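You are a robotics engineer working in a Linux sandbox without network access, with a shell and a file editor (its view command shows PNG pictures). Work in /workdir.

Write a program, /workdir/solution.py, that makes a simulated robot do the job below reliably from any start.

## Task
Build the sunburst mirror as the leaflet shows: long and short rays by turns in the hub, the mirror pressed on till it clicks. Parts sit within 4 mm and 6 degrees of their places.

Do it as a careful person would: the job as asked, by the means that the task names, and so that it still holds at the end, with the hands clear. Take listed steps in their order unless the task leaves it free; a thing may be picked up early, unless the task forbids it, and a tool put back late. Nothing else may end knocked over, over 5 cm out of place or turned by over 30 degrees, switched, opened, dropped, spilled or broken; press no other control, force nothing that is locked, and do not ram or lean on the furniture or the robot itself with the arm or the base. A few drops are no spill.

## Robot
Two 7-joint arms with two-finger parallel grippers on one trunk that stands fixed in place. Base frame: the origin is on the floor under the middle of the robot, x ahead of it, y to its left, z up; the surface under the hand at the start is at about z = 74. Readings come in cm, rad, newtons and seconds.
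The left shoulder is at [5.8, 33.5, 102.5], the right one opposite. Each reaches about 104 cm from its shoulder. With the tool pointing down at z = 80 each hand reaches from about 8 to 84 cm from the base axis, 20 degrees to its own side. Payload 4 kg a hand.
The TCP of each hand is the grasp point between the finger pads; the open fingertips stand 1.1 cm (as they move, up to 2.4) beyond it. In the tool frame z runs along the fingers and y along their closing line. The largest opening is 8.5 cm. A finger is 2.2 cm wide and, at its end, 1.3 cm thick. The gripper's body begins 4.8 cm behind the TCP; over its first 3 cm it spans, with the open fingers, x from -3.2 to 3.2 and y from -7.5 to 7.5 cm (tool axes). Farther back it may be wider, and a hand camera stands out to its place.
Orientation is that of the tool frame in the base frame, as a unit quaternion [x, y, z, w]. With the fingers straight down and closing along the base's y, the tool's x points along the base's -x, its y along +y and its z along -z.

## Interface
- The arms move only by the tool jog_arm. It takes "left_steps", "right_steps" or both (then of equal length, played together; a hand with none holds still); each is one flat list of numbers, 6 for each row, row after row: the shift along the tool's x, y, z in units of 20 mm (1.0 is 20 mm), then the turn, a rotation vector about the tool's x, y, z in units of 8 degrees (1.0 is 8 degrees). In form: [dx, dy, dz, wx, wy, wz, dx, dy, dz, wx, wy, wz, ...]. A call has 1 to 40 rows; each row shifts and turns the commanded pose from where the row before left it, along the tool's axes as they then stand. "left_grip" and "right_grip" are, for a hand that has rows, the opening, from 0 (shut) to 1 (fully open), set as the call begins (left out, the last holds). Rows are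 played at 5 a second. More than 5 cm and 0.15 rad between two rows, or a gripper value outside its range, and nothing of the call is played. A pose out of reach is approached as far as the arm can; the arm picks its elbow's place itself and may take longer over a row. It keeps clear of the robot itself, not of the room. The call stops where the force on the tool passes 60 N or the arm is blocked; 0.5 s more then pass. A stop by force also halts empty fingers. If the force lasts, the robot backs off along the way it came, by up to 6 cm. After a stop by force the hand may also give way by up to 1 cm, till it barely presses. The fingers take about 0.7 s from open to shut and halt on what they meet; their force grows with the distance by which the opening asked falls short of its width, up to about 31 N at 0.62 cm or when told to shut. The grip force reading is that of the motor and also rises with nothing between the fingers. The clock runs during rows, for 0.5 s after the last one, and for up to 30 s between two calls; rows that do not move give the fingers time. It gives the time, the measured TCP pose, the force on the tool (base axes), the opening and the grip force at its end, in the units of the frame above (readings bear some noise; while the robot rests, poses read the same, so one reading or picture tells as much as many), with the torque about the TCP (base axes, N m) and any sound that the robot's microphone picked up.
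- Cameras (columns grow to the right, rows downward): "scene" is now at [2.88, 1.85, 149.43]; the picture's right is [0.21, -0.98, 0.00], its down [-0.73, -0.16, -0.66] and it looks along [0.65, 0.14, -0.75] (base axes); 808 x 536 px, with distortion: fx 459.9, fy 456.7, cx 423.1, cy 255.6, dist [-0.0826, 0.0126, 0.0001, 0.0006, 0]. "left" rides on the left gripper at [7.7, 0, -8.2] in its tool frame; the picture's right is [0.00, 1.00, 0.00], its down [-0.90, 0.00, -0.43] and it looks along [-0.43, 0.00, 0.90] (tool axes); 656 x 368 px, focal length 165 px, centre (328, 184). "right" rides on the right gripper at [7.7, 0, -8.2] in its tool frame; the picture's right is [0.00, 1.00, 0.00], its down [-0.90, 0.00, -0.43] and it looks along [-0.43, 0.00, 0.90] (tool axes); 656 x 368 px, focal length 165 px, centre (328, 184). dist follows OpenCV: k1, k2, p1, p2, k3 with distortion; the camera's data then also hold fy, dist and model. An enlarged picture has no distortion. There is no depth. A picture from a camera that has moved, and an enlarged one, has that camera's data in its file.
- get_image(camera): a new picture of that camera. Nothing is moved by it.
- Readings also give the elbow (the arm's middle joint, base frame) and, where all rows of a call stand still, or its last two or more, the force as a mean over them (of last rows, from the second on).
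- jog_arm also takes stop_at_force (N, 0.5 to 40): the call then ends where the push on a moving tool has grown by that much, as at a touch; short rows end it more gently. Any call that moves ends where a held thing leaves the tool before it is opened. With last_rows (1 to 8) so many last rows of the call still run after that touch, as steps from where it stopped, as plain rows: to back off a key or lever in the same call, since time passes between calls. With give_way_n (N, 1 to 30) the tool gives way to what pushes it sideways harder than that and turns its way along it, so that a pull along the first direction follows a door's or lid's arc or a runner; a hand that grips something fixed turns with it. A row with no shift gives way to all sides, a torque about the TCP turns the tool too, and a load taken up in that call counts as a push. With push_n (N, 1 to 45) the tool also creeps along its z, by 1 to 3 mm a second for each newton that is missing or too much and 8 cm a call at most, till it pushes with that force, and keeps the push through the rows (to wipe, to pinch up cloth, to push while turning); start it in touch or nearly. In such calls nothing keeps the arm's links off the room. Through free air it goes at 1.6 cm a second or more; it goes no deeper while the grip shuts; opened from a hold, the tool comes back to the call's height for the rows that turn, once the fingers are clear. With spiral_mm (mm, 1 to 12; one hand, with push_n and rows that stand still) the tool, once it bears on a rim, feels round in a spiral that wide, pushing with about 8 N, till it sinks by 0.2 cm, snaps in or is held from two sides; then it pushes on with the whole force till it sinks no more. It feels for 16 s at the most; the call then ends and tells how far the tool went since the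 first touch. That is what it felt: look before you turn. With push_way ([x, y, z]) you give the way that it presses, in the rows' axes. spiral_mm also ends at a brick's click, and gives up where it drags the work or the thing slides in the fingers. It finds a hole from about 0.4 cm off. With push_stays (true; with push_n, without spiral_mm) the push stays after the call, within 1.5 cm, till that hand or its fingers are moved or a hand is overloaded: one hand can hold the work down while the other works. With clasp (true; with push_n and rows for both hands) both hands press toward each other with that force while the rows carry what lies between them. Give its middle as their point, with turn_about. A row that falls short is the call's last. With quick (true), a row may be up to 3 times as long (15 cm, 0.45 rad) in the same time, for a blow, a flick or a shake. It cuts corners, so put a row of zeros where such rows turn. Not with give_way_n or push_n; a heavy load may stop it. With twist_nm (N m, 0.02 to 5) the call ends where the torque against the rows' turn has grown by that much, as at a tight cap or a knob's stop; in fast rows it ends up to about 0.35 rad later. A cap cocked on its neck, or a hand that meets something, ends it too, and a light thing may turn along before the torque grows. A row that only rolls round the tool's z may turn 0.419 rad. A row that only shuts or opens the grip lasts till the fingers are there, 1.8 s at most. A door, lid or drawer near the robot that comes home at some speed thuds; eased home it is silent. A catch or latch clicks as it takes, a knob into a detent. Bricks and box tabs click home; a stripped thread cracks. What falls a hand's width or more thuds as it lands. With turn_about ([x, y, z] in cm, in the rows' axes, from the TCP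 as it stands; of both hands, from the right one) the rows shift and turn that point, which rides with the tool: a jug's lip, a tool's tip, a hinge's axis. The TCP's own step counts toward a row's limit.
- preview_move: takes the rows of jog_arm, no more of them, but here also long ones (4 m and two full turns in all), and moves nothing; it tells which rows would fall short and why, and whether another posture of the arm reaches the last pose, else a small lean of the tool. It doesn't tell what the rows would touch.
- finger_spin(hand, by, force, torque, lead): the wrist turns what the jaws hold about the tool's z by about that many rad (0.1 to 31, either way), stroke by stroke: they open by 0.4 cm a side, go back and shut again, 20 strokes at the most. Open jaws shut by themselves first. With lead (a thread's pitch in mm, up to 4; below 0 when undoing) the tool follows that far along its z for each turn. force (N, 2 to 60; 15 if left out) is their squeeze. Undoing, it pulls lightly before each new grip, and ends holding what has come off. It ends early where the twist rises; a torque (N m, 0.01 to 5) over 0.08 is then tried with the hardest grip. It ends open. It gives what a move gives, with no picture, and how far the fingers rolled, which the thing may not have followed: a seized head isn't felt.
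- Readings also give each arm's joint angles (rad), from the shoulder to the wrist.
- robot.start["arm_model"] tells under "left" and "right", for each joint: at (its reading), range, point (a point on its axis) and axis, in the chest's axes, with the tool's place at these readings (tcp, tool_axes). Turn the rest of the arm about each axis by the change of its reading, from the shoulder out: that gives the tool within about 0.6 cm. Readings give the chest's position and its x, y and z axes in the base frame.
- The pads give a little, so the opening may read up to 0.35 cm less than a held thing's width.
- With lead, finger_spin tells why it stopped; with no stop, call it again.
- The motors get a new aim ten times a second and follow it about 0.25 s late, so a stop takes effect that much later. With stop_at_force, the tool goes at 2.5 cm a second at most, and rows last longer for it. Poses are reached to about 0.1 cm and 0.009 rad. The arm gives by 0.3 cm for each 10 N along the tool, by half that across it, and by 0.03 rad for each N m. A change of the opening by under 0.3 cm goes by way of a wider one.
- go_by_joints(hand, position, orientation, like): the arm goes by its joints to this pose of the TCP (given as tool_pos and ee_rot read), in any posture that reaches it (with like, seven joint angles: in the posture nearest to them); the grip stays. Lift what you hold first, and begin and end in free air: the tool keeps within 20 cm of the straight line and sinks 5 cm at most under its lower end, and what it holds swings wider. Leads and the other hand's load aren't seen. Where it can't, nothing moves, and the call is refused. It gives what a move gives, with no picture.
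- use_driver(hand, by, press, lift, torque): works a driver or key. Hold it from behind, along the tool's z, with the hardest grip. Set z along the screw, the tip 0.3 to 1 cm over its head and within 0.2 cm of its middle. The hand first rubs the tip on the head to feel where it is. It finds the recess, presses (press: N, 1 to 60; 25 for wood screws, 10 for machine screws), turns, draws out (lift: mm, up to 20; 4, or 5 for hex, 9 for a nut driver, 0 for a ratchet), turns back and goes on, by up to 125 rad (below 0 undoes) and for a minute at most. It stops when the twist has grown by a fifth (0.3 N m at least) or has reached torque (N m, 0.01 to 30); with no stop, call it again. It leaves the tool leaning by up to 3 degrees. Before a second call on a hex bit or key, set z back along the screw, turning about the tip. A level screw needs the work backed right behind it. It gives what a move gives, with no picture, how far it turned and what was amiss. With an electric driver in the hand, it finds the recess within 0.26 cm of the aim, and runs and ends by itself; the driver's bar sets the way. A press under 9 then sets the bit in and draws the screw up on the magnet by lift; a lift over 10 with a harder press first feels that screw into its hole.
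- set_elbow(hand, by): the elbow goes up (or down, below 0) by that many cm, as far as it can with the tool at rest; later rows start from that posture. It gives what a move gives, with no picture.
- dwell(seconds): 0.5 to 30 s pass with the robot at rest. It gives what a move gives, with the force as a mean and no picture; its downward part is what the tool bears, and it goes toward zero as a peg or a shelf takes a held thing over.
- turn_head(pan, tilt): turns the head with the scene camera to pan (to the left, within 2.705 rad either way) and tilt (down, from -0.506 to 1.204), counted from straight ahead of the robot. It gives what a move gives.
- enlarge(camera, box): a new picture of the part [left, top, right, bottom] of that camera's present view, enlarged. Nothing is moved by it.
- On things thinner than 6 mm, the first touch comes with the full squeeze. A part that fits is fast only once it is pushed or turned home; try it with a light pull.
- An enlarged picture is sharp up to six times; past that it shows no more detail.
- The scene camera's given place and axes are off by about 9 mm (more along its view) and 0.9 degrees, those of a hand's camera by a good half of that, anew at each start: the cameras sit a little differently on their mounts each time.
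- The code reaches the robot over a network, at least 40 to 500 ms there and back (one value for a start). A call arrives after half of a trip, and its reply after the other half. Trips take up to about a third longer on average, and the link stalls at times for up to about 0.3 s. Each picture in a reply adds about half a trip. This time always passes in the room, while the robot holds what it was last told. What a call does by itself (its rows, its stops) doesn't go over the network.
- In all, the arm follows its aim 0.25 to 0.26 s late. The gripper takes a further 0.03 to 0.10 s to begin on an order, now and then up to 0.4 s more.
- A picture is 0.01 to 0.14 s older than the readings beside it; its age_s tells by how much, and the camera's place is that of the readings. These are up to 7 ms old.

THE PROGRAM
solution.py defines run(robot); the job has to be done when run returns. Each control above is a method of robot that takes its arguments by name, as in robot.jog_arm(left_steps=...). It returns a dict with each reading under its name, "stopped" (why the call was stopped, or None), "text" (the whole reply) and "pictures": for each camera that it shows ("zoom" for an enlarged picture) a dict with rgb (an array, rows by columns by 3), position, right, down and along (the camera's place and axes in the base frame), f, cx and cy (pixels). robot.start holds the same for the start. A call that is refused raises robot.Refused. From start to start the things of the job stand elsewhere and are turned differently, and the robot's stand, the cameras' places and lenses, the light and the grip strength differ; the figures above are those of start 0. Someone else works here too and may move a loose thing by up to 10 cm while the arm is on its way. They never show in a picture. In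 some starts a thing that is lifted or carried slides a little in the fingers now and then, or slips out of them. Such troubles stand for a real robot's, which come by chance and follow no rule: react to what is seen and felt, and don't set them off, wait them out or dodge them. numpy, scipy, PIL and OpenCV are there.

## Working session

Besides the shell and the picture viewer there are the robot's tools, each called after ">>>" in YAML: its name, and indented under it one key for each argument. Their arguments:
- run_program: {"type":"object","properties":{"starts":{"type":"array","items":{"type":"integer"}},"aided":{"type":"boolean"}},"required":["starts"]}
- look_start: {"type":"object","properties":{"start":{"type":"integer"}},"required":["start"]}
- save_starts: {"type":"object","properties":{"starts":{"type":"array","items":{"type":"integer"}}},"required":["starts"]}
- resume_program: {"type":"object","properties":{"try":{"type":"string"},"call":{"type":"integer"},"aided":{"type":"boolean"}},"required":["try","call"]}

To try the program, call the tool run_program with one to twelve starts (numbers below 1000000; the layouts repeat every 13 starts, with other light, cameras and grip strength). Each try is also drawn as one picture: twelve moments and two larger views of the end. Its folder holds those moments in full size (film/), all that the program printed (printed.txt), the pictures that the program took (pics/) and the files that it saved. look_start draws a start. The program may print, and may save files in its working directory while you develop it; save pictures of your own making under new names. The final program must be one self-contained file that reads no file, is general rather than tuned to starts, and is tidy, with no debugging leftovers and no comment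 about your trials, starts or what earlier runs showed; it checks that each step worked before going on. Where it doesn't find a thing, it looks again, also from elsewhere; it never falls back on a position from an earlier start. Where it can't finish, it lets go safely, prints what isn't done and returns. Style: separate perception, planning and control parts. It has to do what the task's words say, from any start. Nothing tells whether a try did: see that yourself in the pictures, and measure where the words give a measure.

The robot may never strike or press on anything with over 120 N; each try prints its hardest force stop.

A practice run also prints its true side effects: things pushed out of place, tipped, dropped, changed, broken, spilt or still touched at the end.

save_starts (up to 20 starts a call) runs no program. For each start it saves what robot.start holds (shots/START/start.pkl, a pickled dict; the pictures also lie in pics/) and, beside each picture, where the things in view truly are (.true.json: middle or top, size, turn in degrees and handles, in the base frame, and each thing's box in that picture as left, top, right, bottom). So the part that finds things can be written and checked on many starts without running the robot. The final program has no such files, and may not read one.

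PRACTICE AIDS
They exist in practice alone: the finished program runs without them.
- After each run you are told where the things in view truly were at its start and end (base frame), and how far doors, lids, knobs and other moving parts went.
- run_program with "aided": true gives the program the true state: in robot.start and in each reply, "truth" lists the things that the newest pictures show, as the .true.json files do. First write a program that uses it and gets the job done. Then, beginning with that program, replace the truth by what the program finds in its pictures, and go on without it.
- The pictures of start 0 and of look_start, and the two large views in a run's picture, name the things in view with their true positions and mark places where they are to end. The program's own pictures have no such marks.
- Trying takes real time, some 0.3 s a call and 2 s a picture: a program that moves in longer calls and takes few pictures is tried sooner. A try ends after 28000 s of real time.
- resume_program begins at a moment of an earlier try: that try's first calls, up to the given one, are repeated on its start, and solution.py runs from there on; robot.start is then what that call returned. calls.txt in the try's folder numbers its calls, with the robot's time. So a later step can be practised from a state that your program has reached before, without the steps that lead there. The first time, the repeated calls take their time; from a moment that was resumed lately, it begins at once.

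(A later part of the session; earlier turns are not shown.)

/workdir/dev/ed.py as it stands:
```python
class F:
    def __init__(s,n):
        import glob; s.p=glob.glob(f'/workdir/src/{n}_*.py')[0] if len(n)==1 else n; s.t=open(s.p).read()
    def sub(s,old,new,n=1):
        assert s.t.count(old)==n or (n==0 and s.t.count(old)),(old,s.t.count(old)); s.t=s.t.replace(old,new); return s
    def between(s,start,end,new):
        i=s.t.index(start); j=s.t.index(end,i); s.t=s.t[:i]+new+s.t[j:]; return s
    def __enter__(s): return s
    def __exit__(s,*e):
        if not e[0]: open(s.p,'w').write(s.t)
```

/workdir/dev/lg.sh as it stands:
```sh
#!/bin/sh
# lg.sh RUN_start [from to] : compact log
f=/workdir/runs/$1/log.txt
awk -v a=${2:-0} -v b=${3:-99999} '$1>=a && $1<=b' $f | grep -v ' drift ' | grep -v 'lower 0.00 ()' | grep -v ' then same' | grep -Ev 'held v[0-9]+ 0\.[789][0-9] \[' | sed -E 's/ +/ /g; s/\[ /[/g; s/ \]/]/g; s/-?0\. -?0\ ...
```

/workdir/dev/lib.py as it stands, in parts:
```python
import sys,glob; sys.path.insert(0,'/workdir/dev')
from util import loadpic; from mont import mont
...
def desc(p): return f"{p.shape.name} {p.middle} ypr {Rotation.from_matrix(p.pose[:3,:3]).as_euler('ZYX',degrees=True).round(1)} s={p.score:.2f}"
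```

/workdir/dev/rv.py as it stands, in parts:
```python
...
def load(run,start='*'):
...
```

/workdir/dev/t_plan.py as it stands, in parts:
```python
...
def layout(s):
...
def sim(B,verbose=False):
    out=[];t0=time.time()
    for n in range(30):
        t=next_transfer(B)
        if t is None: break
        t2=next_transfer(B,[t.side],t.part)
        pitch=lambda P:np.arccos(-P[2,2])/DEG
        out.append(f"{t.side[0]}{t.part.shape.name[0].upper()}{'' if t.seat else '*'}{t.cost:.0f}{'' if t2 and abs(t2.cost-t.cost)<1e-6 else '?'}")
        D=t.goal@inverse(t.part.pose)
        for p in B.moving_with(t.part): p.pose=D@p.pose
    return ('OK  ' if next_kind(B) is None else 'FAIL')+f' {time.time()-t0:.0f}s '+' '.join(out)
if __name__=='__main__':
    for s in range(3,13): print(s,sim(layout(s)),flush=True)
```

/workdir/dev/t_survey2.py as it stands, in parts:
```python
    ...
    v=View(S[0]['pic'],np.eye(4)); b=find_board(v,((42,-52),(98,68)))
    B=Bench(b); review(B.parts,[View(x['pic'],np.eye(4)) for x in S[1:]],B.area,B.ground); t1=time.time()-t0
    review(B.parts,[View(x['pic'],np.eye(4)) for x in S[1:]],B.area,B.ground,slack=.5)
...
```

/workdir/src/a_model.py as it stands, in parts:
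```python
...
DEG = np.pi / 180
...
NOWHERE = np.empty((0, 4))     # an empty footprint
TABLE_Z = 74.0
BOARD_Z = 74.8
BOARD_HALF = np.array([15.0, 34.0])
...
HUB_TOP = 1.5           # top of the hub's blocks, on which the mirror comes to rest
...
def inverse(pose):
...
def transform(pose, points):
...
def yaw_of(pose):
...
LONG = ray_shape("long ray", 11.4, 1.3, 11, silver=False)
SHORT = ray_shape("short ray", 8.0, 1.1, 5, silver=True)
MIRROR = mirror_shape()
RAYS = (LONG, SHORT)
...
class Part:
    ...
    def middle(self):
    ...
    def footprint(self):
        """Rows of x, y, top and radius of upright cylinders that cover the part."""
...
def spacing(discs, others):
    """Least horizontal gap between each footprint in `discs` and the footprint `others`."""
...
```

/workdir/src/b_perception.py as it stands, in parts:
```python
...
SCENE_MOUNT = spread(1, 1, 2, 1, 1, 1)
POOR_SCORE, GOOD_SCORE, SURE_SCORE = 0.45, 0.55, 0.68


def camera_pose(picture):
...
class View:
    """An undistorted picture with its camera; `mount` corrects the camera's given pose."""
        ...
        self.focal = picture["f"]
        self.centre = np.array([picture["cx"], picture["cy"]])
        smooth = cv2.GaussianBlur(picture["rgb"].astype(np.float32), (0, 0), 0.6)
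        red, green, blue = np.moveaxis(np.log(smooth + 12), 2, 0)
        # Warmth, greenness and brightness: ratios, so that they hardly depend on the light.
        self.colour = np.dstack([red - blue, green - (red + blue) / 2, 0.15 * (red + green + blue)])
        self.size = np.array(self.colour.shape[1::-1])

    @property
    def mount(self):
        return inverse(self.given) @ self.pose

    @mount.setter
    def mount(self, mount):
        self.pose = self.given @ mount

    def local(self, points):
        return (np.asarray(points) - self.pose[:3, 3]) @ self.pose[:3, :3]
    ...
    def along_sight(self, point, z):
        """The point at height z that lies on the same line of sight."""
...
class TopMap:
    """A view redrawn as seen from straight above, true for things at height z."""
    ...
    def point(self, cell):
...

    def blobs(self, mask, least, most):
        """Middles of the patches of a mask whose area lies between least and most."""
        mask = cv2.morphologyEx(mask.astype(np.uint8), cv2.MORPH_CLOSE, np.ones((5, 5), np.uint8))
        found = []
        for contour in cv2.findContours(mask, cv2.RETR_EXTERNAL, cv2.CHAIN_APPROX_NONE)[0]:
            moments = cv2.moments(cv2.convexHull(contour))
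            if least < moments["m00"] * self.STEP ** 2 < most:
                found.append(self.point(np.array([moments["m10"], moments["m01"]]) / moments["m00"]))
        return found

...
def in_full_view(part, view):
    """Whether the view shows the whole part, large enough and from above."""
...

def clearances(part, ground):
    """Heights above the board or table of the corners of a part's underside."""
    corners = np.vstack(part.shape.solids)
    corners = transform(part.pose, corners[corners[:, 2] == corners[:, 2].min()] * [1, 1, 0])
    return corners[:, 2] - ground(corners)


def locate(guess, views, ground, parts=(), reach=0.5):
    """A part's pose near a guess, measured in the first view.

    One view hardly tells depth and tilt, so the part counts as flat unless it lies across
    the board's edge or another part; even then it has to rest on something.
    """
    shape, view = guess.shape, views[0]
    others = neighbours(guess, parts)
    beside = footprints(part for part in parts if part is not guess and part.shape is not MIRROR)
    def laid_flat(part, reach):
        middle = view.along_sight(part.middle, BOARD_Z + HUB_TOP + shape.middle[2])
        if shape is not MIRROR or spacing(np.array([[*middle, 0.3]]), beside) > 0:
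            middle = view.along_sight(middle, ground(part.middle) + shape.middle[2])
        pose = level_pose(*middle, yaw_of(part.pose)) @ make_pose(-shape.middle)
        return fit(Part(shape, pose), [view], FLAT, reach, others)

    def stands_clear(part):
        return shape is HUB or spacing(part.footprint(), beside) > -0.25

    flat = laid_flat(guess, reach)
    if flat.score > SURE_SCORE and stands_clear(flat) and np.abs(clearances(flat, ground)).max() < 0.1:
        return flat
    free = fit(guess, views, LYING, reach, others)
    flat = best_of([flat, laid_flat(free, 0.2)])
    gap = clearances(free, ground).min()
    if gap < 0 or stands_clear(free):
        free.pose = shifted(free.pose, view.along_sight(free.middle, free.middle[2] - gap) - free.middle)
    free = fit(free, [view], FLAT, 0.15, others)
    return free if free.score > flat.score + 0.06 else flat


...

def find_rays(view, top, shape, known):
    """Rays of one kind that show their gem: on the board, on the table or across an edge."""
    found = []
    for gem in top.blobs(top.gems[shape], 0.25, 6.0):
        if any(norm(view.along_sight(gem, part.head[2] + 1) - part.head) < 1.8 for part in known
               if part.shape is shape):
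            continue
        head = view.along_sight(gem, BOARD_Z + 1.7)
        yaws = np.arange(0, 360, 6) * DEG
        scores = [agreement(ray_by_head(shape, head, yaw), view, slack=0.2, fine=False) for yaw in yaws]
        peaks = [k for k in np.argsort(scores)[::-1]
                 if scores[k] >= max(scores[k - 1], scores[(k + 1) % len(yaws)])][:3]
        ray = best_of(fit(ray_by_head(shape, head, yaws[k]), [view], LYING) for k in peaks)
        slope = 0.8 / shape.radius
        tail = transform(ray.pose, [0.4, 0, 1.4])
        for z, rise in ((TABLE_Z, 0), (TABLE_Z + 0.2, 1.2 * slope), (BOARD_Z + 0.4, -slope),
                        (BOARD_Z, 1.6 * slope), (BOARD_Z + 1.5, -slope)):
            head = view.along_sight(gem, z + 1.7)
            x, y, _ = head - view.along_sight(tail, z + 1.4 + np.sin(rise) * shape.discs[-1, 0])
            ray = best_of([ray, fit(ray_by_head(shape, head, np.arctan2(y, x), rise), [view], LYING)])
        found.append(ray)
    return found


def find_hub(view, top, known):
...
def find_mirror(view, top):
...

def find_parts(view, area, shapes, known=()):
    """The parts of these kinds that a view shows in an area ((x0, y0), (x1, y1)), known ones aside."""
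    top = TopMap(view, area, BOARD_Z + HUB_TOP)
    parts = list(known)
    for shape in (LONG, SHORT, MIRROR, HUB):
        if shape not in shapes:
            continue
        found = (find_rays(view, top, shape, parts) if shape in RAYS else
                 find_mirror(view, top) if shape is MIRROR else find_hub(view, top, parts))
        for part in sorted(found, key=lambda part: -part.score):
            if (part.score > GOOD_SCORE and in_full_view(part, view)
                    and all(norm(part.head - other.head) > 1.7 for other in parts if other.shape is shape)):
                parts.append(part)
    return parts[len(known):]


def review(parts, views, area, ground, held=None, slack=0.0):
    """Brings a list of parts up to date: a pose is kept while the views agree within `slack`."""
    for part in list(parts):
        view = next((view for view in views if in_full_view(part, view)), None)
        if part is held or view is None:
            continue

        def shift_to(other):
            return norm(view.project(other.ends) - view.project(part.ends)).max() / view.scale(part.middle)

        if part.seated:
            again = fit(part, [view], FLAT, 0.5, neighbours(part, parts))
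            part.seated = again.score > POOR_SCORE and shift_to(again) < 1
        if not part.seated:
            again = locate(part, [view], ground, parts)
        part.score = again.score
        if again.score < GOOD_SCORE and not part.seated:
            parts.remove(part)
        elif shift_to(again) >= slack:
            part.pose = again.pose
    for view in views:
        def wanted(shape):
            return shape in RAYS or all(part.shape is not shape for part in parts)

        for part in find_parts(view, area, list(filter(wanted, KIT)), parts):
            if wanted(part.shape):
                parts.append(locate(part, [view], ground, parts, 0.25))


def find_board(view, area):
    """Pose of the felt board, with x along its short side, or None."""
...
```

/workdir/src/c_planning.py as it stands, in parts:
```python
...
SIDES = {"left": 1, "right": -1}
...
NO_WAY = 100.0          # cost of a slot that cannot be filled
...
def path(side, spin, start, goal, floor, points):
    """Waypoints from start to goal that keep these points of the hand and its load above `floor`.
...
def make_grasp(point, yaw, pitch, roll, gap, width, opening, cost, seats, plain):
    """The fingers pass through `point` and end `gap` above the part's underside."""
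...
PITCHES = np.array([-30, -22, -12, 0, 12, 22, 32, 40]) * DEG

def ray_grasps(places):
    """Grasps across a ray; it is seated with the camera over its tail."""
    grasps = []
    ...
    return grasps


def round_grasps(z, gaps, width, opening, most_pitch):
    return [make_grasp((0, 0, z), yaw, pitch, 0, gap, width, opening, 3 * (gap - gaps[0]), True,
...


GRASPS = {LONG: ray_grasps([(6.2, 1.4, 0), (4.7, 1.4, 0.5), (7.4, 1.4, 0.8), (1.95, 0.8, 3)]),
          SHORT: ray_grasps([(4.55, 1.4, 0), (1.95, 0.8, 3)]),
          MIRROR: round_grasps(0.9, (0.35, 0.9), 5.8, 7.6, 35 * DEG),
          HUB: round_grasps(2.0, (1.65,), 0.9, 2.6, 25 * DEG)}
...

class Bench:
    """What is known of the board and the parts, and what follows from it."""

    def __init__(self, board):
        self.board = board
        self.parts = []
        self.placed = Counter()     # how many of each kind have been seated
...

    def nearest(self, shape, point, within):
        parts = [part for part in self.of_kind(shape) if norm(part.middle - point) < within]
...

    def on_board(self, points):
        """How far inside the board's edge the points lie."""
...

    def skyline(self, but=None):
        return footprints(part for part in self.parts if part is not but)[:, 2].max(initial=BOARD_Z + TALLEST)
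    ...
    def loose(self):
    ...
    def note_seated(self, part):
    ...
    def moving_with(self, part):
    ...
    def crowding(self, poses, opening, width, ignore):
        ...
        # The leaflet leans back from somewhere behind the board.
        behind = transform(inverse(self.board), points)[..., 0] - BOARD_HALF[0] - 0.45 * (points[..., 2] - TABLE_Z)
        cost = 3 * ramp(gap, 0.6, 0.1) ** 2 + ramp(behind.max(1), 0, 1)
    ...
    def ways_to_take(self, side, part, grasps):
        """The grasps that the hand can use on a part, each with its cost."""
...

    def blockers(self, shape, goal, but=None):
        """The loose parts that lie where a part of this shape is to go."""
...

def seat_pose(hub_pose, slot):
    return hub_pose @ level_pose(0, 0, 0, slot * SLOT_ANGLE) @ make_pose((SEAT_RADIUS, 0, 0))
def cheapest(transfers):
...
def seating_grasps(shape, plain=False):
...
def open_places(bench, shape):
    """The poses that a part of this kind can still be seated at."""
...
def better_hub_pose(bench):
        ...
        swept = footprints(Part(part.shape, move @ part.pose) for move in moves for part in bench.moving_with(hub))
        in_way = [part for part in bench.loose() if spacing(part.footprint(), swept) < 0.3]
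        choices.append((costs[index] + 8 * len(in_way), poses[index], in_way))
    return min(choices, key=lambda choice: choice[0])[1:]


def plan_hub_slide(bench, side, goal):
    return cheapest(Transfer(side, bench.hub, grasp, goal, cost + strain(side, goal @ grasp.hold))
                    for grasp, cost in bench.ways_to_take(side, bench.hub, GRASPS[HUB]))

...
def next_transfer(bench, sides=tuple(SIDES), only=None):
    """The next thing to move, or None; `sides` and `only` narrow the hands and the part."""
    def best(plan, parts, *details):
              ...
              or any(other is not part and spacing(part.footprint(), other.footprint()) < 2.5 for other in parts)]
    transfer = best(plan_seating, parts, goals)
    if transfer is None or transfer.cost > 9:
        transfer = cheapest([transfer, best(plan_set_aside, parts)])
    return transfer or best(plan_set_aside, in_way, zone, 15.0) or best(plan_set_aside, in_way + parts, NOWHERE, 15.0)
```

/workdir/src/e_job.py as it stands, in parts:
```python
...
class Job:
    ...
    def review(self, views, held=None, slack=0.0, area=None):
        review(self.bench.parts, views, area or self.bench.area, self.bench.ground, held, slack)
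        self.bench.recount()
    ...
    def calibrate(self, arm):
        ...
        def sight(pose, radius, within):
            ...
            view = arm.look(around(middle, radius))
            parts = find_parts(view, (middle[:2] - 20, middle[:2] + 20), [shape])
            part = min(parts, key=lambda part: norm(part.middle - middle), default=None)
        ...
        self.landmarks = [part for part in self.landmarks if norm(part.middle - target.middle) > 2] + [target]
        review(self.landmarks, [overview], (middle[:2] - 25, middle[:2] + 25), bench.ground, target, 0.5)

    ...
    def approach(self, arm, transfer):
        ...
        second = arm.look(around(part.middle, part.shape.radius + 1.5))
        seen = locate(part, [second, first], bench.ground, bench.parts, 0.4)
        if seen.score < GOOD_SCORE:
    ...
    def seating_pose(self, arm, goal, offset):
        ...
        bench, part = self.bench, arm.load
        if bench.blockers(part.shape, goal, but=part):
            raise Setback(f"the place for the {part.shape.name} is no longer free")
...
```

```bash
cd /workdir; for r in 015_start8 015_start9; do echo == $r; W=260 dev/lg.sh $r | grep -v -E 'hover|bottom|lower 0\.[0-3]|inspect' | cut -c1-210 ; done
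```

```text
== 015_start8
 8.2 ! go_by_joints right [] [-0.1, 0.3, -0.8]
 16.1 ! go_by_joints right [] [0.2, 0.5, 0.1]
 63.8 CAL hub [66.19 30.47 75.8] [22. ] 0.90 [-0.08 -0.45 -0.81] [-0.57 0.52 -0.25]
 63.8 review [3] +long [57.23 44.36 75.5] [-89. ] 0.76; +long [62.92 49.92 75.5] [-101. ] 0.86; +short [62.46 7.79 75.5] [-6. ] 0.93
 111.8 CAL short [58.95 0.43 75.5] [-87. ] 0.75 [-0.19 0.06 -0.23] [-0.36 -0.39 -0.11]
 120.1 SCENE 15 5 (array([-0.09, -0.39, -0.35]), array([0.84, -0.25, 0.09]))
 136.4 review [18, 19] +long [96.59 22.89 75.75] [-100. 11. -1.] 0.56; +short [62.38 7.81 75.5] [-6. ] 0.96; +short [71.35 4.51 75.5] [134. ] 0.97; +short [58.91 0.46 75.5] [-87. ] 0.93; +short [81.56 5.61 75.5
 136.4 PLAN v20 left long [57.27 44.41 75.5] [-89. ] 0.94 -> seat [63.33 37.59 75.5] 111 cost 0.0 grasp [6.2 0. 2.67] roll 0.00
 168.9 took v22 1.38 long [57.19 44.27 75.5] [-89. ] 0.86 off [0.01 -0. -0.12]
 174.7 SETBACK <run_path>.Setback: the place for the long ray is no longer free
 192.9 review [27, 28] +long [96.55 22.89 75.78] [-100. 11. -1.] 0.57; +short [96.92 24.99 75.78] [81. 16. -2.] 0.72; +short [99.33 22.85 74.7] [-47. ] 0.70; +short [98.6 35.25 74.7] [-83. ] 0.56
 192.9 PLAN v29 left long [56.5 37.5 75.5] [90. ] 0.94 -> seat [59.19 33.47 75.5] 157 cost 0.2 grasp [5.9 0. 2.85] roll 0.00
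 220.6 took v31 1.41 long [56.55 37.58 75.5] [90. ] 0.87 off [-0.07 -0. 0.01]
 254.1 review [38, 39] +long [96.54 22.89 75.79] [-100. 11. -1.] 0.56; +short [96.9 24.99 75.79] [82. 16. -2.] 0.76; +short [99.33 22.85 74.7] [-47. ] 0.69; +short [98.59 35.25 74.7] [-83. ] 0.56
 254.1 PLAN v40 left long [62.97 49.85 75.5] [-101. ] 0.92 -> seat [63.2 23.48 75.5] -113 cost 0.2 grasp [5.9 0. 2.85] roll 0.00
 281.9 took v42 1.38 long [62.95 49.81 75.5] [-101. ] 0.84 off [-0.01 -0.01 0.]
 312.2 review [49, 50] +long [96.56 22.89 75.78] [-100. 11. -1.] 0.57; +short [96.93 24.98 75.79] [81. 16. -2.] 0.76; +short [99.33 22.85 74.7] [-47. ] 0.69; +short [98.6 35.25 74.7] [-83. ] 0.57; +long [99.02 
 312.2 PLAN v51 left long [73.68 47.43 75.5] [-100. ] 0.92 -> seat [69.2 37.47 75.5] 67 cost 0.2 grasp [6.5 -0. 2.85] roll 0.00
 337.4 took v53 1.39 long [73.6 47.45 75.5] [-100. ] 0.88 off [-0.05 -0.02 0.01]
 369.0 review [60, 61] +long [96.53 22.9 75.81] [-100. 11. -1.] 0.58; +short [96.91 24.98 75.79] [81. 16. -2.] 0.76; +short [98.31 22.05 75.92] [-30. 18. 0.] 0.62; +short [98.12 35.16 74.7] [-74. ] 0.58; +long 
 369.0 PLAN v62 left long [82.35 53.84 75.65] [124. 9. 5.] 0.87 -> seat [73.21 27.47 75.5] -23 cost 6.1 grasp [6.2 0.59 3.08] roll -0.24
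 385.2 then left long [82.63 54.07 75.4] [128. 7. 3.] 0.94 -> seat [73.21 27.47 75.5] -23 cost 7.2 grasp [6.2 0.59 3.43] roll -0.24
 395.6 SETBACK <run_path>.Setback: the fingers did not close on the long ray
 404.4 review [64, 65] -long [82.63 54.07 75.4] [128. 7. 3.] 0.39; +long [96.58 22.89 75.77] [-100. 11. -1.] 0.57; +short [96.9 25. 75.79] [81. 16. -2.] 0.73; +short [99.34 22.85 74.7] [-47. ] 0.70; +short [98.
 404.4 PLAN v66 left long [84.28 55.37 74.7] [128. ] 0.90 -> aside [66.5 47.5 75.5] -120 cost 10.5 grasp [7.8 0.57 3.26] roll -0.24
 435.2 took v68 1.55 long [84.36 55.44 74.75] [127. -0. -13.] 0.83 off [-0.01 0.11 0.05]
 454.2 review [71, 72] +long [96.58 22.89 75.77] [-100. 11. -1.] 0.57; +short [96.93 24.99 75.78] [81. 16. -2.] 0.76; +short [99.33 22.84 74.7] [-47. ] 0.69; +short [98.12 35.17 74.7] [-74. ] 0.58
 454.2 PLAN v73 left long [66.5 47.5 75.5] [-120. ] 0.94 -> seat [73.21 27.47 75.5] -23 cost 0.4 grasp [5.9 0. 2.85] roll 0.00
 478.6 took v75 1.4 long [66.51 47.53 75.5] [-119. ] 0.85 off [-0.05 -0. -0.18]
 483.3 held v76 0.91 SLID [-0.04 0.03 -0.09] [0.07 0.85 -0.27]
 494.0 lower 0.98 (3.0, 0.1) stop
 523.1 review [85, 86] +long [96.53 22.9 75.8] [-100. 11. -1.] 0.57; +short [96.93 24.99 75.78] [81. 16. -2.] 0.77; +short [99.33 22.85 74.7] [-47. ] 0.69; +short [96.53 34.52 75.91] [-49. 18. -1.] 0.59; +short
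 523.1 PLAN v87 left short [58.91 0.46 75.5] [-87. ] 0.94 -> seat [68.42 25. 75.5] -68 cost 0.0 grasp [4.55 0. 2.67] roll 0.00
 550.5 took v89 1.4 short [58.97 0.33 75.5] [-87. ] 0.80 off [0.06 0. 0.02]
 560.7 lower 0.93 (3.0, 0.1) stop
 583.5 review [99, 100] +long [96.59 22.89 75.76] [-100. 11. -1.] 0.57; +short [96.93 24.98 75.79] [81. 16. -2.] 0.77; +short [99.34 22.85 74.7] [-47. ] 0.69; +short [98.6 35.25 74.7] [-83. ] 0.56; +long [99.01
 583.5 PLAN v101 left short [62.46 7.74 75.5] [-5. ] 0.95 -> seat [71.68 32.67 75.5] 22 cost 0.2 grasp [4.25 0. 2.85] roll 0.00
 614.0 took v103 1.41 short [62.59 7.78 75.5] [-6. ] 0.80 off [-0.08 -0.01 -0.07]
 649.6 review [110, 111] +long [96.58 22.89 75.76] [-100. 11. -1.] 0.57; +short [96.9 24.99 75.79] [81. 16. -2.] 0.74; +short [99.33 22.85 74.7] [-47. ] 0.69; +short [96.55 34.51 75.91] [-49. 18. -1.] 0.59; +lo
 649.6 PLAN v112 left short [71.44 4.48 75.5] [134. ] 0.97 -> seat [64.03 35.93 75.5] 112 cost 0.7 grasp [4.85 -0. 2.85] roll 0.00
 679.2 took v114 1.43 short [71.35 4.52 75.5] [133. ] 0.80 off [0.1 0.02 -0.13]
 695.5 lower 0.99 (3.0, 0.1) stop
 725.6 review [124, 125] +long [96.61 22.89 75.74] [-100. 11. -1.] 0.56; +short [96.93 24.99 75.78] [81. 16. -2.] 0.75; +short [99.34 22.85 74.7] [-47. ] 0.68; +short [98.6 35.25 74.7] [-83. ] 0.57; +long [99.0
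 725.6 PLAN v126 left short [81.56 5.61 75.5] [-17. ] 0.85 -> seat [60.75 28.23 75.5] -158 cost 2.4 grasp [3.96 0. 2.91] roll 0.00
 758.1 took v128 1.41 short [81.65 5.71 75.5] [-17. ] 0.82 off [-0.14 -0. -0.08]
 767.0 held v129 0.79 SLID [0.18 0.01 -0.29] [-0.03 -0.21 -0.17]
 793.0 review [135, 136] +long [96.58 22.9 75.77] [-100. 11. -1.] 0.56; +short [96.92 24.99 75.78] [81. 16. -2.] 0.77; +short [99.34 22.85 74.7] [-47. ] 0.69; +short [96.55 34.51 75.91] [-49. 18. -1.] 0.59; +lo
 793.0 PLAN v137 left mirro [66.65 -3.89 75.6] [-3. ] 0.80 -> seat [66.22 30.45 77.1] 0 cost 1.9 grasp [-0.45 0. 3.02] roll 0.00
 822.3 took v139 5.82 mirro [66.65 -3.88 75.6] [-4. ] 0.92 off [-0.03 -0.01 -0.04]
 824.4 ! jog_arm left ['stopped in row 7 (left hand): the held thing left the tool; the commanded pose is now the measured one'] [1.4, 3.4, 0.1]
 824.4 SETBACK <run_path>.Setback: the mirror slipped out of the left hand
 828.4 review [140, 141] -mirro [66.65 -3.88 75.6] [-4. ] 0.07; +long [96.6 22.89 75.74] [-100. 11. -1.] 0.56; +short [96.91 25. 75.79] [82. 16. -2.] 0.73; +short [99.33 22.84 74.7] [-47. ] 0.69; +short [96.55 
 828.4 PLAN v142 left mirro [66.64 -0.22 75.6] [-0. ] 0.81 -> seat [66.22 30.45 77.1] 0 cost 1.9 grasp [-0.42 -0.15 3.02] roll 0.00
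 860.5 took v144 5.78 mirro [66.64 -0.2 75.6] [-3. ] 0.92 off [0.01 -0.01 -0.08]
 872.4 ! jog_arm left ['heard: snap'] [0.6, 0.6, -1.4]
 883.7 review [151, 152] +long [96.59 22.89 75.75] [-100. 11. -1.] 0.57; +short [96.93 25.01 75.78] [81. 16. -2.] 0.73; +short [99.34 22.85 74.7] [-47. ] 0.69; +short [98.6 35.25 74.7] [-83. ] 0.56; +long [99.0
 883.7 END cpu 276 views 153
== 015_start9
 8.4 ! go_by_joints right [] [-0.1, -0.3, 0.4]
 16.3 ! go_by_joints right [] [-0.2, 0.1, 0.0]
 63.2 CAL hub [63.75 9.19 75.8] [5. ] 0.91 [0.01 0.58 -0.36] [0.06 0.15 -0.51]
 63.2 review [3] +long [75.27 22.28 75.5] [68. ] 0.94; +long [66.04 29.3 75.5] [86. ] 0.89
 113.1 CAL hub [63.71 9.25 75.8] [5. ] 0.90 [0.15 -0.34 -0.14] [-0.18 0.2 0.42]
 125.1 SCENE 17 3 (array([-0.35, 0.34, -0.87]), array([-0.5 , -0.28, 0.08]))
 140.7 review [18, 19] +long [97.61 2.85 74.7] [58. ] 0.56; +long [94.97 -0.32 75.59] [-101. 8. -1.] 0.55; +short [78.6 -11.44 75.5] [-98. ] 0.99; +short [72.87 -14.45 75.5] [-88. ] 0.98; +short [66.02 -14.48 7
 140.7 PLAN v20 left long [56.6 31.62 75.5] [74. ] 0.94 -> seat [57.88 14.13 75.5] 140 cost 0.0 grasp [6.2 0. 2.67] roll 0.00
 176.0 took v22 1.4 long [56.44 31.57 75.5] [74. ] 0.84 off [-0.07 0.01 -0.08]
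 204.1 review [29, 30] +long [97.64 2.73 74.7] [60. ] 0.55; +long [95.14 -1.22 75.23] [-120. -8. 0.] 0.52; +short [52.26 -8.89 74.7] [99. ] 0.71; +short [97.71 -1.21 74.7] [-48. ] 0.60; +short [94. 10.84 75.83]
 204.1 PLAN v31 left long [66.11 29.19 75.5] [86. ] 0.94 -> seat [58.88 3.38 75.5] -130 cost 0.0 grasp [6.2 0. 2.67] roll 0.00
 237.2 took v33 1.4 long [66.05 29.19 75.5] [86. ] 0.83 off [-0.02 0.01 -0.04]
 267.2 review [40, 41] +long [97.67 2.73 74.7] [60. ] 0.55; +long [95.01 -0.3 75.58] [-99. 9. -1.] 0.56; +short [94.3 1.72 76.38] [79. 23. -1.] 0.72; +short [97.81 17.61 75.65] [12. 14. -1.] 0.64; +short [94.01
 267.2 PLAN v42 left long [75.23 22.25 75.5] [68. ] 0.92 -> seat [68.62 15.01 75.5] 50 cost 0.6 grasp [5.9 0. 2.85] roll 0.00
 287.3 SETBACK <run_path>.Setback: the long ray has moved
 293.5 review [44, 45] +long [97.59 2.81 74.7] [59. ] 0.55; +long [94.95 -0.28 75.61] [-99. 9. -0.] 0.53; +short [52.26 -8.89 74.7] [99. ] 0.71; +short [97.7 -1.21 74.7] [-48. ] 0.59; +short [97.79 17.61 75.66]
 293.5 PLAN v46 left long [70.36 19.17 75.5] [66. ] 0.93 -> seat [68.62 15.01 75.5] 50 cost 0.0 grasp [6.2 0. 2.67] roll 0.00
 326.5 took v48 1.41 long [70.38 19.13 75.5] [66. ] 0.83 off [0.03 0.01 -0.2]
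 339.3 held v53 0.86 SLID [-0.1 -0. 0.2] [-0.11 0.22 0.08]
 359.3 review [55, 56] +long [97.6 2.81 74.7] [59. ] 0.55; +long [94.96 -0.32 75.58] [-100. 8. -1.] 0.54; +short [52.26 -8.89 74.7] [99. ] 0.71; +short [93.98 10.85 75.84] [-41. 17. 2.] 0.64; +short [97.77 -1.1
 359.3 PLAN v57 left long [94.18 27.77 74.7] [-29. ] 0.92 -> seat [69.59 4.31 75.5] -40 cost 15.6 grasp [3.72 -0.26 3.12] roll 0.12
 393.1 took v59 1.44 long [94.44 27.68 74.75] [-31. -1. 3.] 0.84 off [0. -0.16 -0.13]
 395.8 ! jog_arm left ['stopped in row 8 (left hand): the held thing left the tool; the commanded pose is now the measured one'] [-0.3, -2.0, -0.6]
 395.8 SETBACK <run_path>.Setback: the long ray slipped out of the left hand
 401.3 review [60, 61] -long [94.44 27.68 74.75] [-31. -1. 3.] 0.28; +long [96.54 3.56 75.93] [46. 13. -1.] 0.57; +long [94.99 -0.29 75.6] [-99. 9. -1.] 0.54; +short [52.26 -8.89 74.7] [99. ] 0.71; +short [97.6
 401.3 PLAN v62 left long [95.22 29.78 74.7] [-13. ] 0.91 -> seat [69.59 4.31 75.5] -40 cost 16.9 grasp [3.66 0. 3.25] roll 0.00
 432.9 then left long [95.42 29.59 74.7] [-13. ] 0.76 -> aside [68.31 28.62 75.5] -90 cost 18.3 grasp [1.05 0. 2.88] roll 0.00
 446.8 SETBACK <run_path>.Setback: the fingers did not close on the long ray
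 455.7 review [64, 65] +long [97.6 2.8 74.7] [59. ] 0.55; +long [94.97 -0.32 75.59] [-100. 8. -1.] 0.53; +short [52.26 -8.89 74.7] [99. ] 0.71; +short [97.68 -1.22 74.7] [-49. ] 0.58; +short [97.81 17.61 75.64]
 455.7 PLAN v66 left long [95.42 29.59 74.7] [-13. ] 0.91 -> aside [68.31 28.62 75.5] -90 cost 18.8 grasp [0.81 0. 2.81] roll 0.00
 490.6 SETBACK <run_path>.Setback: the fingers did not close on the long ray
 499.5 review [68, 69] +long [97.61 2.74 74.7] [60. ] 0.55; +long [95.96 -0.63 74.7] [-109. ] 0.56; +short [52.26 -8.89 74.7] [99. ] 0.71; +short [94. 10.84 75.83] [-41. 17. 2.] 0.62; +short [97.69 -1.21 74.7] 
 499.5 PLAN v70 left long [95.4 29.6 74.7] [-13. ] 0.91 -> aside [68.31 28.62 75.5] -90 cost 18.9 grasp [1.12 0. 2.89] roll 0.00
 538.4 SETBACK <run_path>.Setback: the fingers did not close on the long ray
 549.2 review [72, 73] +long [97.61 2.83 74.7] [59. ] 0.53; +long [93.94 -0.17 76.45] [-95. 13. -1.] 0.54; +short [52.26 -8.89 74.7] [99. ] 0.71; +short [97.7 -1.21 74.7] [-48. ] 0.59; +short [93.94 10.8 75.89]
 549.2 PLAN v74 left long [95.4 29.51 74.7] [-11. ] 0.91 -> aside [68.31 28.62 75.5] -90 cost 19.0 grasp [3.56 0. 2.81] roll 0.00
 581.9 lower -0.22 () 
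 584.2 took v76 1.39 long [95.5 29.64 74.7] [-11. ] 0.92 off [-0.3 -0.01 -0.05]
 608.9 review [79, 80] +long [97.6 2.81 74.7] [59. ] 0.55; +long [93.93 -0.17 76.45] [-95. 13. -1.] 0.53; +short [52.26 -8.89 74.7] [99. ] 0.71; +short [97.7 -1.21 74.7] [-48. ] 0.59; +short [97.76 17.61 75.68]
 608.9 PLAN v81 left long [68.31 28.62 75.5] [-90. ] 0.93 -> seat [69.59 4.31 75.5] -40 cost 0.8 grasp [5.61 0. 2.91] roll 0.00
 637.1 took v83 1.41 long [68.62 28.71 75.5] [-90. ] 0.86 off [-0.08 -0.02 0.03]
 640.9 held v84 0.93 SLID [0. -0.01 -0.22] [1.14 0.37 0.2]
 675.2 review [90, 91] +long [97.6 2.81 74.7] [59. ] 0.55; +long [94.97 -0.32 75.59] [-100. 8. -1.] 0.53; +short [52.26 -8.89 74.7] [99. ] 0.71; +short [97.7 -1.22 74.7] [-48. ] 0.59; +short [94. 10.84 75.83] [
 675.2 PLAN v92 right short [66.02 -14.48 75.5] [-94. ] 0.96 -> seat [57.89 8.65 75.5] -175 cost 0.0 grasp [4.55 0. 2.67] roll 0.00
 708.9 took v94 1.4 short [66.07 -14.59 75.5] [-95. ] 0.80 off [-0.02 0.04 -0.23]
 738.4 review [101, 102] +long [97.64 2.72 74.7] [60. ] 0.56; +long [95.12 -1.22 75.24] [-120. -8. 0.] 0.51; +short [52.26 -8.89 74.7] [99. ] 0.72; +short [94. 10.84 75.83] [-41. 17. 2.] 0.62; +short [97.7 -1.2
 738.4 PLAN v103 right short [72.97 -14.58 75.5] [-88. ] 0.98 -> seat [64.24 3.35 75.5] -85 cost 0.8 grasp [4.85 -0. 2.85] roll 0.00
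 770.2 took v105 1.41 short [72.83 -14.61 75.5] [-88. ] 0.80 off [-0.02 -0.01 -0.04]
 782.5 lower 0.54 (3.0, 0.1) stop
 797.6 review [112, 113] +long [97.6 2.81 74.7] [59. ] 0.57; +long [94.98 -0.33 75.58] [-100. 8. -1.] 0.55; +short [97.71 -1.19 74.7] [-50. ] 0.58; +short [93.98 10.85 75.84] [-41. 17. 2.] 0.64; +short [97.79 1
 797.6 PLAN v114 left short [52.26 -8.89 74.7] [99. ] 0.69 -> seat [63.2 15.13 75.5] 95 cost 2.2 grasp [4.9 0.29 3.07] roll -0.12
 831.4 took v116 1.42 short [52.44 -8.94 74.72] [99. -0. -7.] 0.80 off [-0.13 0.03 0.08]
 843.0 lower 1.04 (3.0, 0.1) stop
 868.8 review [126, 127] +long [97.61 2.81 74.7] [58. ] 0.58; +long [94.96 -0.28 75.62] [-99. 9. -0.] 0.57; +short [94.31 1.69 76.39] [79. 23. -1.] 0.71; +short [93.99 10.84 75.83] [-41. 17. 2.] 0.64; +short [9
 868.8 PLAN v128 right short [78.74 -11.58 75.5] [-98. ] 0.99 -> seat [69.6 9.68 75.5] 5 cost 7.5 grasp [4.15 -0.57 3.26] roll 0.24
 901.7 took v130 1.47 short [78.77 -11.62 75.53] [-99. -0. 13.] 0.80 off [0.11 -0.09 0.14]
 920.2 lower 1.16 (3.0, 0.1) stop
 932.2 lower 0.98 (3.0, 0.1) stop
 943.6 lower 1.15 (3.0, 0.1) stop
 955.0 lower 1.12 (3.0, 0.1) stop
 983.5 ! go_by_joints right [] [0.0, 0.1, -0.2]
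 983.5 review [149, 150] +long [97.61 2.81 74.7] [59. ] 0.57; +long [94.98 -0.33 75.58] [-100. 8. -1.] 0.55; +short [97.72 -1.2 74.7] [-49. ] 0.59; +short [97.82 17.62 75.64] [12. 14. -1.] 0.63; +short [94.68 1
 983.5 PLAN v151 right mirro [64.12 -26.16 75.6] [4. ] 0.83 -> seat [63.65 9.21 77.1] 0 cost 1.9 grasp [-0.45 0. 3.02] roll 0.00
1020.8 took v153 5.77 mirro [64.05 -26.26 75.6] [6. ] 0.93 off [-0.15 0.02 0.15]
1037.9 ! jog_arm right ['heard: snap'] [-0.5, 1.4, 0.3]
1037.9 lower 1.35 (10, 0.1) stop
1052.6 review [160, 161] +long [97.61 2.81 74.7] [59. ] 0.57; +long [94.99 -0.33 75.58] [-100. 8. -1.] 0.55; +short [94. 10.84 75.83] [-41. 17. 2.] 0.64; +short [97.93 -1.06 74.7] [-54. ] 0.59; +short [97.8 17.
1052.6 END cpu 315 views 162
```

```bash
cd /workdir; cp -r src /tmp/src_bak_015; cat > /tmp/e1.py <<'E'
import sys; sys.path.insert(0,'/workdir/dev')
from ed import F
with F('a') as f:
    f.t=f.t.rstrip('\n')+'''


class Table:
    """The table with the felt board on it."""

    def __init__(self, board):
        self.board = board      # pose of the board, with x along its short side

    @property
    def area(self):
        """The stretch of table that the parts are looked for on."""
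        return self.board[:2, 3] - [21.5, 46], self.board[:2, 3] + [33, 46]

    def on_board(self, points):
        """How far inside the board's edge the points lie."""
        return (BOARD_HALF - np.abs(transform(inverse(self.board), points)[..., :2])).min(-1)

    def behind(self, points):
        """How far the points lie behind the board, where the leaflet stands."""
        return transform(inverse(self.board), points)[..., 0] - BOARD_HALF[0]

    def ground(self, points):
        return np.where(self.on_board(points) > -0.25, BOARD_Z, TABLE_Z)
'''
with F('b') as f:
    f.sub('''def clearances(part, ground):''','''def clearances(part, table):''')
    f.sub('''return corners[:, 2] - ground(corners)''','''return corners[:, 2] - table.ground(corners)''')
    f.sub('def locate(guess, views, ground, parts=(), reach=0.5):','def locate(guess, views, table, parts=(), reach=0.5):')
    f.sub('view.along_sight(middle, ground(part.middle) + shape.middle[2])','view.along_sight(middle, table.ground(part.middle) + shape.middle[2])')
    f.sub('clearances(flat, ground)','clearances(flat, table)').sub('clearances(free, ground)','clearances(free, table)')
    f.sub('''    def blobs(self, mask, least, most):
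        """Middles of the patches of a mask whose area lies between least and most."""''','''    def blobs(self, mask, least, most):
        """Middle and area of each patch of a mask whose area lies between least and most."""''')
    f.sub('''            if least < moments["m00"] * self.STEP ** 2 < most:
                found.append(self.point(np.array([moments["m10"], moments["m01"]]) / moments["m00"]))''','''            area = moments["m00"] * self.STEP ** 2
            if least < area < most:
                found.append((self.point(np.array([moments["m10"], moments["m01"]]) / moments["m00"]), area))''')
    f.sub('def find_rays(view, top, shape, known):','def find_rays(view, top, table, shape, known):')
    f.sub('''    for gem in top.blobs(top.gems[shape], 0.25, 6.0):
''','''    for gem, area in top.blobs(top.gems[shape], 0.25, 6.0):
        # Glare can hide most of a gem, but behind the board a small one is a drawing.
        if area < 0.95 and table.behind(gem) > 0:
            continue
''')
    f.sub('def find_parts(view, area, shapes, known=()):','def find_parts(view, table, area, shapes, known=()):')
    f.sub('find_rays(view, top, shape, parts)','find_rays(view, top, table, shape, parts)')
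    f.sub('def review(parts, views, area, ground, held=None, slack=0.0):','def review(parts, views, table, area, held=None, slack=0.0):')
    f.sub('locate(part, [view], ground, parts','locate(part, [view], table, parts',2)
    f.sub('find_parts(view, area, list(','find_parts(view, table, area, list(')
with F('c') as f:
    f.sub('class Bench:','class Bench(Table):').sub('''        self.board = board
        self.parts = []''','''        super().__init__(board)
        self.parts = []''')
    f.between('    @property\n    def area(self):','    def nearest(','')
    f.between('    def on_board(self','    def skyline(','')
    f.sub('transform(inverse(self.board), points)[..., 0] - BOARD_HALF[0] - 0.45','self.behind(points) - 0.45')
with F('e') as f:
    f.sub('review(self.bench.parts, views, area or self.bench.area, self.bench.ground, held, slack)','review(self.bench.parts, views, self.bench, area or self.bench.area, held, slack)')
    f.sub('find_parts(view, (middle','find_parts(view, bench, (middle')
    f.sub('(middle[:2] - 25, middle[:2] + 25), bench.ground, target','bench, (middle[:2] - 25, middle[:2] + 25), target')
    f.sub('[second, first], bench.ground,','[second, first], bench,')
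with F('/workdir/dev/t_survey2.py') as f:
    f.sub('B.area,B.ground','B,B.area',2)
E
python3 /tmp/e1.py && python3 dev/t_survey2.py
cat > dev/t_ph.py <<'E'
exec(open('/workdir/dev/lib.py').read())
for s in (0,1,2,4,5,6,7,8,9,10,11,12):
    S=pickle.load(open(f'runs/006_start{s}/shots.pkl','rb')); T=S[0]['truth']
    v=View(S[0]['pic'],np.eye(4)); b=find_board(v,((42,-52),(98,68))); B=Bench(b)
    out=[]
    for x in S[1:]:
        v=View(x['pic'],np.eye(4)); lo,hi=B.area; top=TopMap(v,((b[0,3]+15,lo[1]),hi+[8,0]),BOARD_Z+HUB_TOP)
        out+=[(p.shape.name,round(p.score,2),p.middle[:2].round().tolist()) for p in find_mirror(v,top)+find_hub(v,top,[])]
    print(s,sorted(out,key=lambda o:-o[1])[:3])
E
python3 dev/t_ph.py
```

```text
0 [71.17 14.12] 0.9 10 {} [0.97 0.97 0.93 0.8  0.81 0.9  0.89 0.89 0.91 0.84] 8.5 0.9
1 [69.57  9.13] 1.5 10 {} [0.92 0.88 0.9  0.82 0.72 0.88 0.89 0.88 0.78 0.88] 17.0 0.8
2 [72.94  0.69] 0.7 10 {} [0.85 0.92 0.93 0.91 0.74 0.82 0.77 0.92 0.84 0.82] 13.9 1.1
4 [68.42  8.91] 0.7 10 {} [0.97 0.91 0.87 0.91 0.82 0.9  0.91 0.9  0.9  0.86] 13.6 1.1
5 [68.31 16.56] 0.0 10 {} [0.94 0.93 0.88 0.84 0.89 0.85 0.82 0.83 0.7  0.87] 10.9 1.4
6 [69.3   9.71] -0.8 10 {} [0.97 0.97 0.97 0.9  0.83 0.92 0.92 0.93 0.92 0.88] 9.3 0.9
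7 [69.02 11.24] -4.3 10 {} [0.93 0.92 0.91 0.71 0.82 0.87 0.88 0.88 0.88 0.86] 9.0 1.2
8 [67.12 18.12] 0.0 10 {} [0.91 0.91 0.89 0.85 0.85 0.85 0.77 0.81 0.87 0.82] 7.4 0.6
9 [71.12  4.19] 0.0 10 {} [0.98 0.98 0.97 0.76 0.83 0.88 0.92 0.93 0.93 0.92] 5.1 0.5
10 [68.73  1.42] 0.4 10 {} [0.97 0.96 0.87 0.74 0.85 0.9  0.88 0.87 0.82 0.8 ] 5.8 0.7
11 [71.53 12.03] -0.8 10 {} [0.97 0.98 0.92 0.87 0.81 0.91 0.92 0.9  0.85 0.84] 8.4 0.8
12 [71.62  0.  ] 0.0 10 {} [0.86 0.97 0.97 0.98 0.95 0.85 0.85 0.91 0.93 0.91] 7.2 0.8
0 [('mirror', 0.47, [103.0, 9.0]), ('mirror', 0.41, [97.0, 12.0]), ('mirror', 0.36, [99.0, 16.0])]
1 [('mirror', 0.47, [101.0, 16.0]), ('mirror', 0.41, [96.0, 8.0]), ('mirror', 0.38, [98.0, 8.0])]
2 [('mirror', 0.8, [107.0, 6.0]), ('mirror', 0.49, [103.0, -13.0]), ('mirror', 0.43, [103.0, -24.0])]
4 [('mirror', 0.3, [96.0, 20.0])]
5 [('mirror', 0.57, [97.0, 6.0]), ('mirror', 0.51, [100.0, 13.0]), ('mirror', 0.45, [98.0, 6.0])]
6 [('mirror', 0.57, [101.0, 15.0]), ('mirror', 0.49, [96.0, 8.0]), ('mirror', 0.46, [96.0, 8.0])]
7 [('mirror', 0.49, [103.0, 10.0]), ('mirror', 0.43, [97.0, 2.0]), ('mirror', 0.35, [101.0, 10.0])]
8 []
9 [('mirror', 0.62, [102.0, 4.0]), ('mirror', 0.46, [97.0, -4.0]), ('mirror', 0.37, [97.0, 4.0])]
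10 [('mirror', 0.5, [103.0, 1.0]), ('mirror', 0.43, [100.0, -6.0]), ('mirror', 0.38, [96.0, 1.0])]
11 [('mirror', 0.48, [102.0, 10.0]), ('mirror', 0.36, [108.0, 17.0]), ('mirror', 0.35, [103.0, 17.0])]
12 [('mirror', 0.68, [103.0, -5.0]), ('mirror', 0.47, [104.0, -10.0]), ('mirror', 0.4, [98.0, -7.0])]
```

```bash
cd /workdir; cat > /tmp/e2.py <<'E'
import sys; sys.path.insert(0,'/workdir/dev')
from ed import F
with F('b') as f:
    f.sub('''        for part in sorted(found, key=lambda part: -part.score):
            if (part.score > GOOD_SCORE and in_full_view(part, view)
''','''        for part in sorted(found, key=lambda part: -part.score):
            drawn = shape not in RAYS and table.behind(part.middle) > LEAFLET_DRAWINGS
            if (part.score > GOOD_SCORE and not drawn and in_full_view(part, view)
''')
    f.sub('''POOR_SCORE, GOOD_SCORE, SURE_SCORE = 0.45, 0.55, 0.68
''','''POOR_SCORE, GOOD_SCORE, SURE_SCORE = 0.45, 0.55, 0.68
LEAFLET_DRAWINGS = 9.0      # from this far behind the board, a gold ring is one on the leaflet
''')
with F('c') as f:
    f.between('def ray_grasps(places):','def round_grasps','''def ray_grasps(shape, on_body):
    """Grasps across a ray's body, foot or head; it is seated by its body, with the camera over its tail."""
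    head, head_radius, _ = shape.discs[-1]
    places = [(x, 1.4, cost) for x, cost in on_body] + [(0.7, 1.32, 3), (head, 2 * head_radius, 3)]
    grasps = []
    for (x, width, cost), yaw, pitch, roll, gap in itertools.product(
            places, (np.pi, 0), PITCHES, np.array([0, -7, 7, -14, 14]) * DEG, (0.25, 0.6, 0.95)):
        if gap + 1.1 * abs(np.sin(pitch)) + 2.7 * abs(np.sin(roll)) < 1.3:
            grasps.append(make_grasp((x, 0, 1.45), yaw, pitch, roll, gap, width, width + 1.5,
                                     cost + 4 * (gap - 0.25), yaw == np.pi and x in dict(on_body),
                                     roll == 0 and gap == 0.25))
    return grasps


''')
    f.between('GRASPS = {LONG','          MIRROR: round','''GRASPS = {LONG: ray_grasps(LONG, [(6.2, 0), (4.7, 0.5), (7.4, 0.8)]),
          SHORT: ray_grasps(SHORT, [(4.55, 0)]),
''')
    f.between('    def blockers(self','def seat_pose','''    def effort_to_take(self, part):
        ways = [way for side in SIDES for way in self.ways_to_take(side, part, seating_grasps(part.shape))]
        return min((cost for _, cost in ways), default=NO_WAY)

    def in_lane(self, shape, goal, but, margin):
        """The loose parts that lie within `margin` of where a part of this shape is to go."""
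        lane = Part(shape, goal).footprint()
        return [part for part in self.loose() if part is not but and spacing(lane, part.footprint()) < margin]

    def blockers(self, shape, goal, but=None):
        """The loose parts that lie where a part of this shape is to go, or that it would hem in."""
        later = Bench(self.board)
        later.parts = [Part(shape, goal)] + [part for part in self.parts if part is not but]
        later.misses = self.misses
        touched = self.in_lane(shape, goal, but, 0.5)
        return touched + [part for part in self.in_lane(shape, goal, but, 3.5) if part not in touched
                          and later.effort_to_take(part) > self.effort_to_take(part) + 4]


''')
    f.sub('''    in_way = [part for part in bench.loose()
              if any(part in bench.blockers(shape, goal) for goal in goals)
              or any(other is not part and spacing(part.footprint(), other.footprint()) < 2.5 for other in parts)]
    transfer = best(plan_seating, parts, goals)
    if transfer is None or transfer.cost > 9:
        transfer = cheapest([transfer, best(plan_set_aside, parts)])
    return transfer or best(plan_set_aside, in_way, zone, 15.0) or best(plan_set_aside, in_way + parts, NOWHERE, 15.0)
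''','''    transfer = best(plan_seating, parts, goals)
    if transfer is None or transfer.cost > 9:
        transfer = cheapest([transfer, best(plan_set_aside, parts)])
    if transfer:
        return transfer
    blockers = [part for goal in goals for part in bench.blockers(shape, goal)]
    in_way = [part for part in bench.loose() if part in blockers
              or any(part in bench.in_lane(shape, other.pose, other, 2.5) for other in parts)]
    return best(plan_set_aside, in_way, zone, 15.0) or best(plan_set_aside, in_way + parts, NOWHERE, 15.0)
''')
with F('e') as f:
    f.sub('if bench.blockers(part.shape, goal, but=part):','if bench.in_lane(part.shape, goal, part, 0.15):')
with F('/workdir/dev/t_plan.py') as f:
    f.sub('''        for p in B.moving_with(t.part): p.pose=D@p.pose
''','''        for p in B.moving_with(t.part): p.pose=D@p.pose
        if t.seat: B.note_seated(t.part)
''')
    f.sub('range(3,13)','range(0,13)')
E
python3 /tmp/e2.py; time python3 dev/t_plan.py
```

```text
0 OK   12s lL0 lL0 lL1 lS*3 lL4 lS0 lS0 rS1 lS*7 lS2 lM2
1 OK   8s lL0 lL0 lL0 lL3 lS0 lS1 rS2 lS3 lM2
2 OK   9s lL0 lL0 lL1 rL4 rS0 rS0 rS1 rS*5 rS1 rM2
3 OK   8s lH*0 lL0 lL0 lL0 lL3 lS0 rS0 rS3 rS4 rM2
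4 FAIL 75s lL0 lL0 lL0 rS*4 rS*3 rS*3 rS*3 rS*3 rS*3 rS*3 rS*3 rS*3 rS*3 rS*3 rS*3 rS*3 rS*3 rS*3 rS*3 rS*3 rS*3 rS*3 rS*3 rS*3 rS*3 rS*3 rS*3 rS*3 rS*3 rS*3
5 OK   5s lL0 lL0 lL0 lL2 lS0 rS1 lS1 lS3 rM2
6 OK   5s lL0 lL0 lL0 lL2 lS0 lS0 rS1 rS*7 lS0 rM2
7 OK   6s lL0 lL0 lL0 lL1 lS0 lS0 rS1 rS2 rM2
8 OK   6s lL0 lL0 lL0 lL*10 lL0 lS0 lS0 lS1 lS2 lM2
9 OK   6s lL0 lL0 lL1 lL16 rS0 rS1 lS2 rS7 rM2
10 OK   4s lL0 lL0 lL0 lL2 lS0 rS1 rS5 rS*8 lS0 rM2
11 OK   4s lL0 lL0 lL1 lL6 lS0 lS1 rS2 rS*5 lS0 lM2
12 OK   7s lL0 lL0 lL2 rS*4 lL4 rS0 rS1 rS1 rS4 rM2
real	2m36.495s
user	2m12.258s
sys	0m23.642s
```

```bash
cd /workdir; cat > /tmp/p4.py <<'E'
__name__='x'
exec(open('/workdir/dev/t_plan.py').read())
B=layout(4)
for p in B.parts: print(desc(p))
for n in range(6):
    t=next_transfer(B); print(t.side,desc(t.part),t.seat,transform(t.goal,t.part.shape.middle),yaw_of(t.goal)/DEG,t.cost)
    t.part.pose=t.goal
    if t.seat: B.note_seated(t.part)
    for g in open_places(B,LONG): print('   goal',g[:3,0],[(desc(p),B.effort_to_take(p)) for p in B.blockers(LONG,g)])
E
python3 /tmp/p4.py
```

```text
hub [63.4  9.4 75.8] ypr [-176.    0.    0.] s=0.00
long ray [57.  41.6 75.5] ypr [103.   0.   0.] s=0.00
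short ray [54.  -7.1 75.5] ypr [89.  0.  0.] s=0.00
long ray [59.8 29.  75.5] ypr [-46.   0.   0.] s=0.00
short ray [61.3 -0.8 75.5] ypr [152.   0.   0.] s=0.00
long ray [68.9 40.  75.5] ypr [-19.   0.   0.] s=0.00
short ray [72.1 -9.  75.5] ypr [-87.   0.   0.] s=0.00
long ray [75.4 24.1 75.5] ypr [-169.    0.    0.] s=0.00
short ray [ 79.8 -10.5  75.5] ypr [-17.   0.   0.] s=0.00
mirror [ 59.9 -14.3  75.6] ypr [-88.   0.   0.] s=0.00
left long ray [57.  41.6 75.5] ypr [103.   0.   0.] s=0.00 True [55.82  8.87 75.5 ] -176.0 0.0
   goal [ 0.07 -1.    0.  ] [('short ray [61.3 -0.8 75.5] ypr [152.   0.   0.] s=0.00', np.float64(0.0))]
   goal [1.   0.07 0.  ] []
   goal [-0.07  1.    0.  ] []
left long ray [59.8 29.  75.5] ypr [-46.   0.   0.] s=0.00 True [62.87 16.98 75.5 ] 94.0 0.0
   goal [ 0.07 -1.    0.  ] [('short ray [61.3 -0.8 75.5] ypr [152.   0.   0.] s=0.00', np.float64(0.0))]
   goal [1.   0.07 0.  ] []
left long ray [68.9 40.  75.5] ypr [-19.   0.   0.] s=0.00 True [70.98  9.93 75.5 ] 4.000000000000005 0.2400000000000001
   goal [ 0.07 -1.    0.  ] [('short ray [61.3 -0.8 75.5] ypr [152.   0.   0.] s=0.00', np.float64(0.0))]
right short ray [61.3 -0.8 75.5] ypr [152.   0.   0.] s=0.00 False [63.48 -6.08 75.5 ] 1.0000000000000013 3.5082192984570657
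   goal [ 0.07 -1.    0.  ] [('short ray [63.48 -6.08 75.5 ] ypr [1. 0. 0.] s=0.00', np.float64(0.06415740833995348))]
right short ray [63.48 -6.08 75.5 ] ypr [1. 0. 0.] s=0.00 False [63.48 -6.08 75.5 ] 1.0000000000000013 3.322699499933095
   goal [ 0.07 -1.    0.  ] [('short ray [63.48 -6.08 75.5 ] ypr [1. 0. 0.] s=0.00', np.float64(0.06415740833995348))]
right short ray [63.48 -6.08 75.5 ] ypr [1. 0. 0.] s=0.00 False [63.48 -6.08 75.5 ] 1.0000000000000013 3.322699499933095
   goal [ 0.07 -1.    0.  ] [('short ray [63.48 -6.08 75.5 ] ypr [1. 0. 0.] s=0.00', np.float64(0.06415740833995348))]
```

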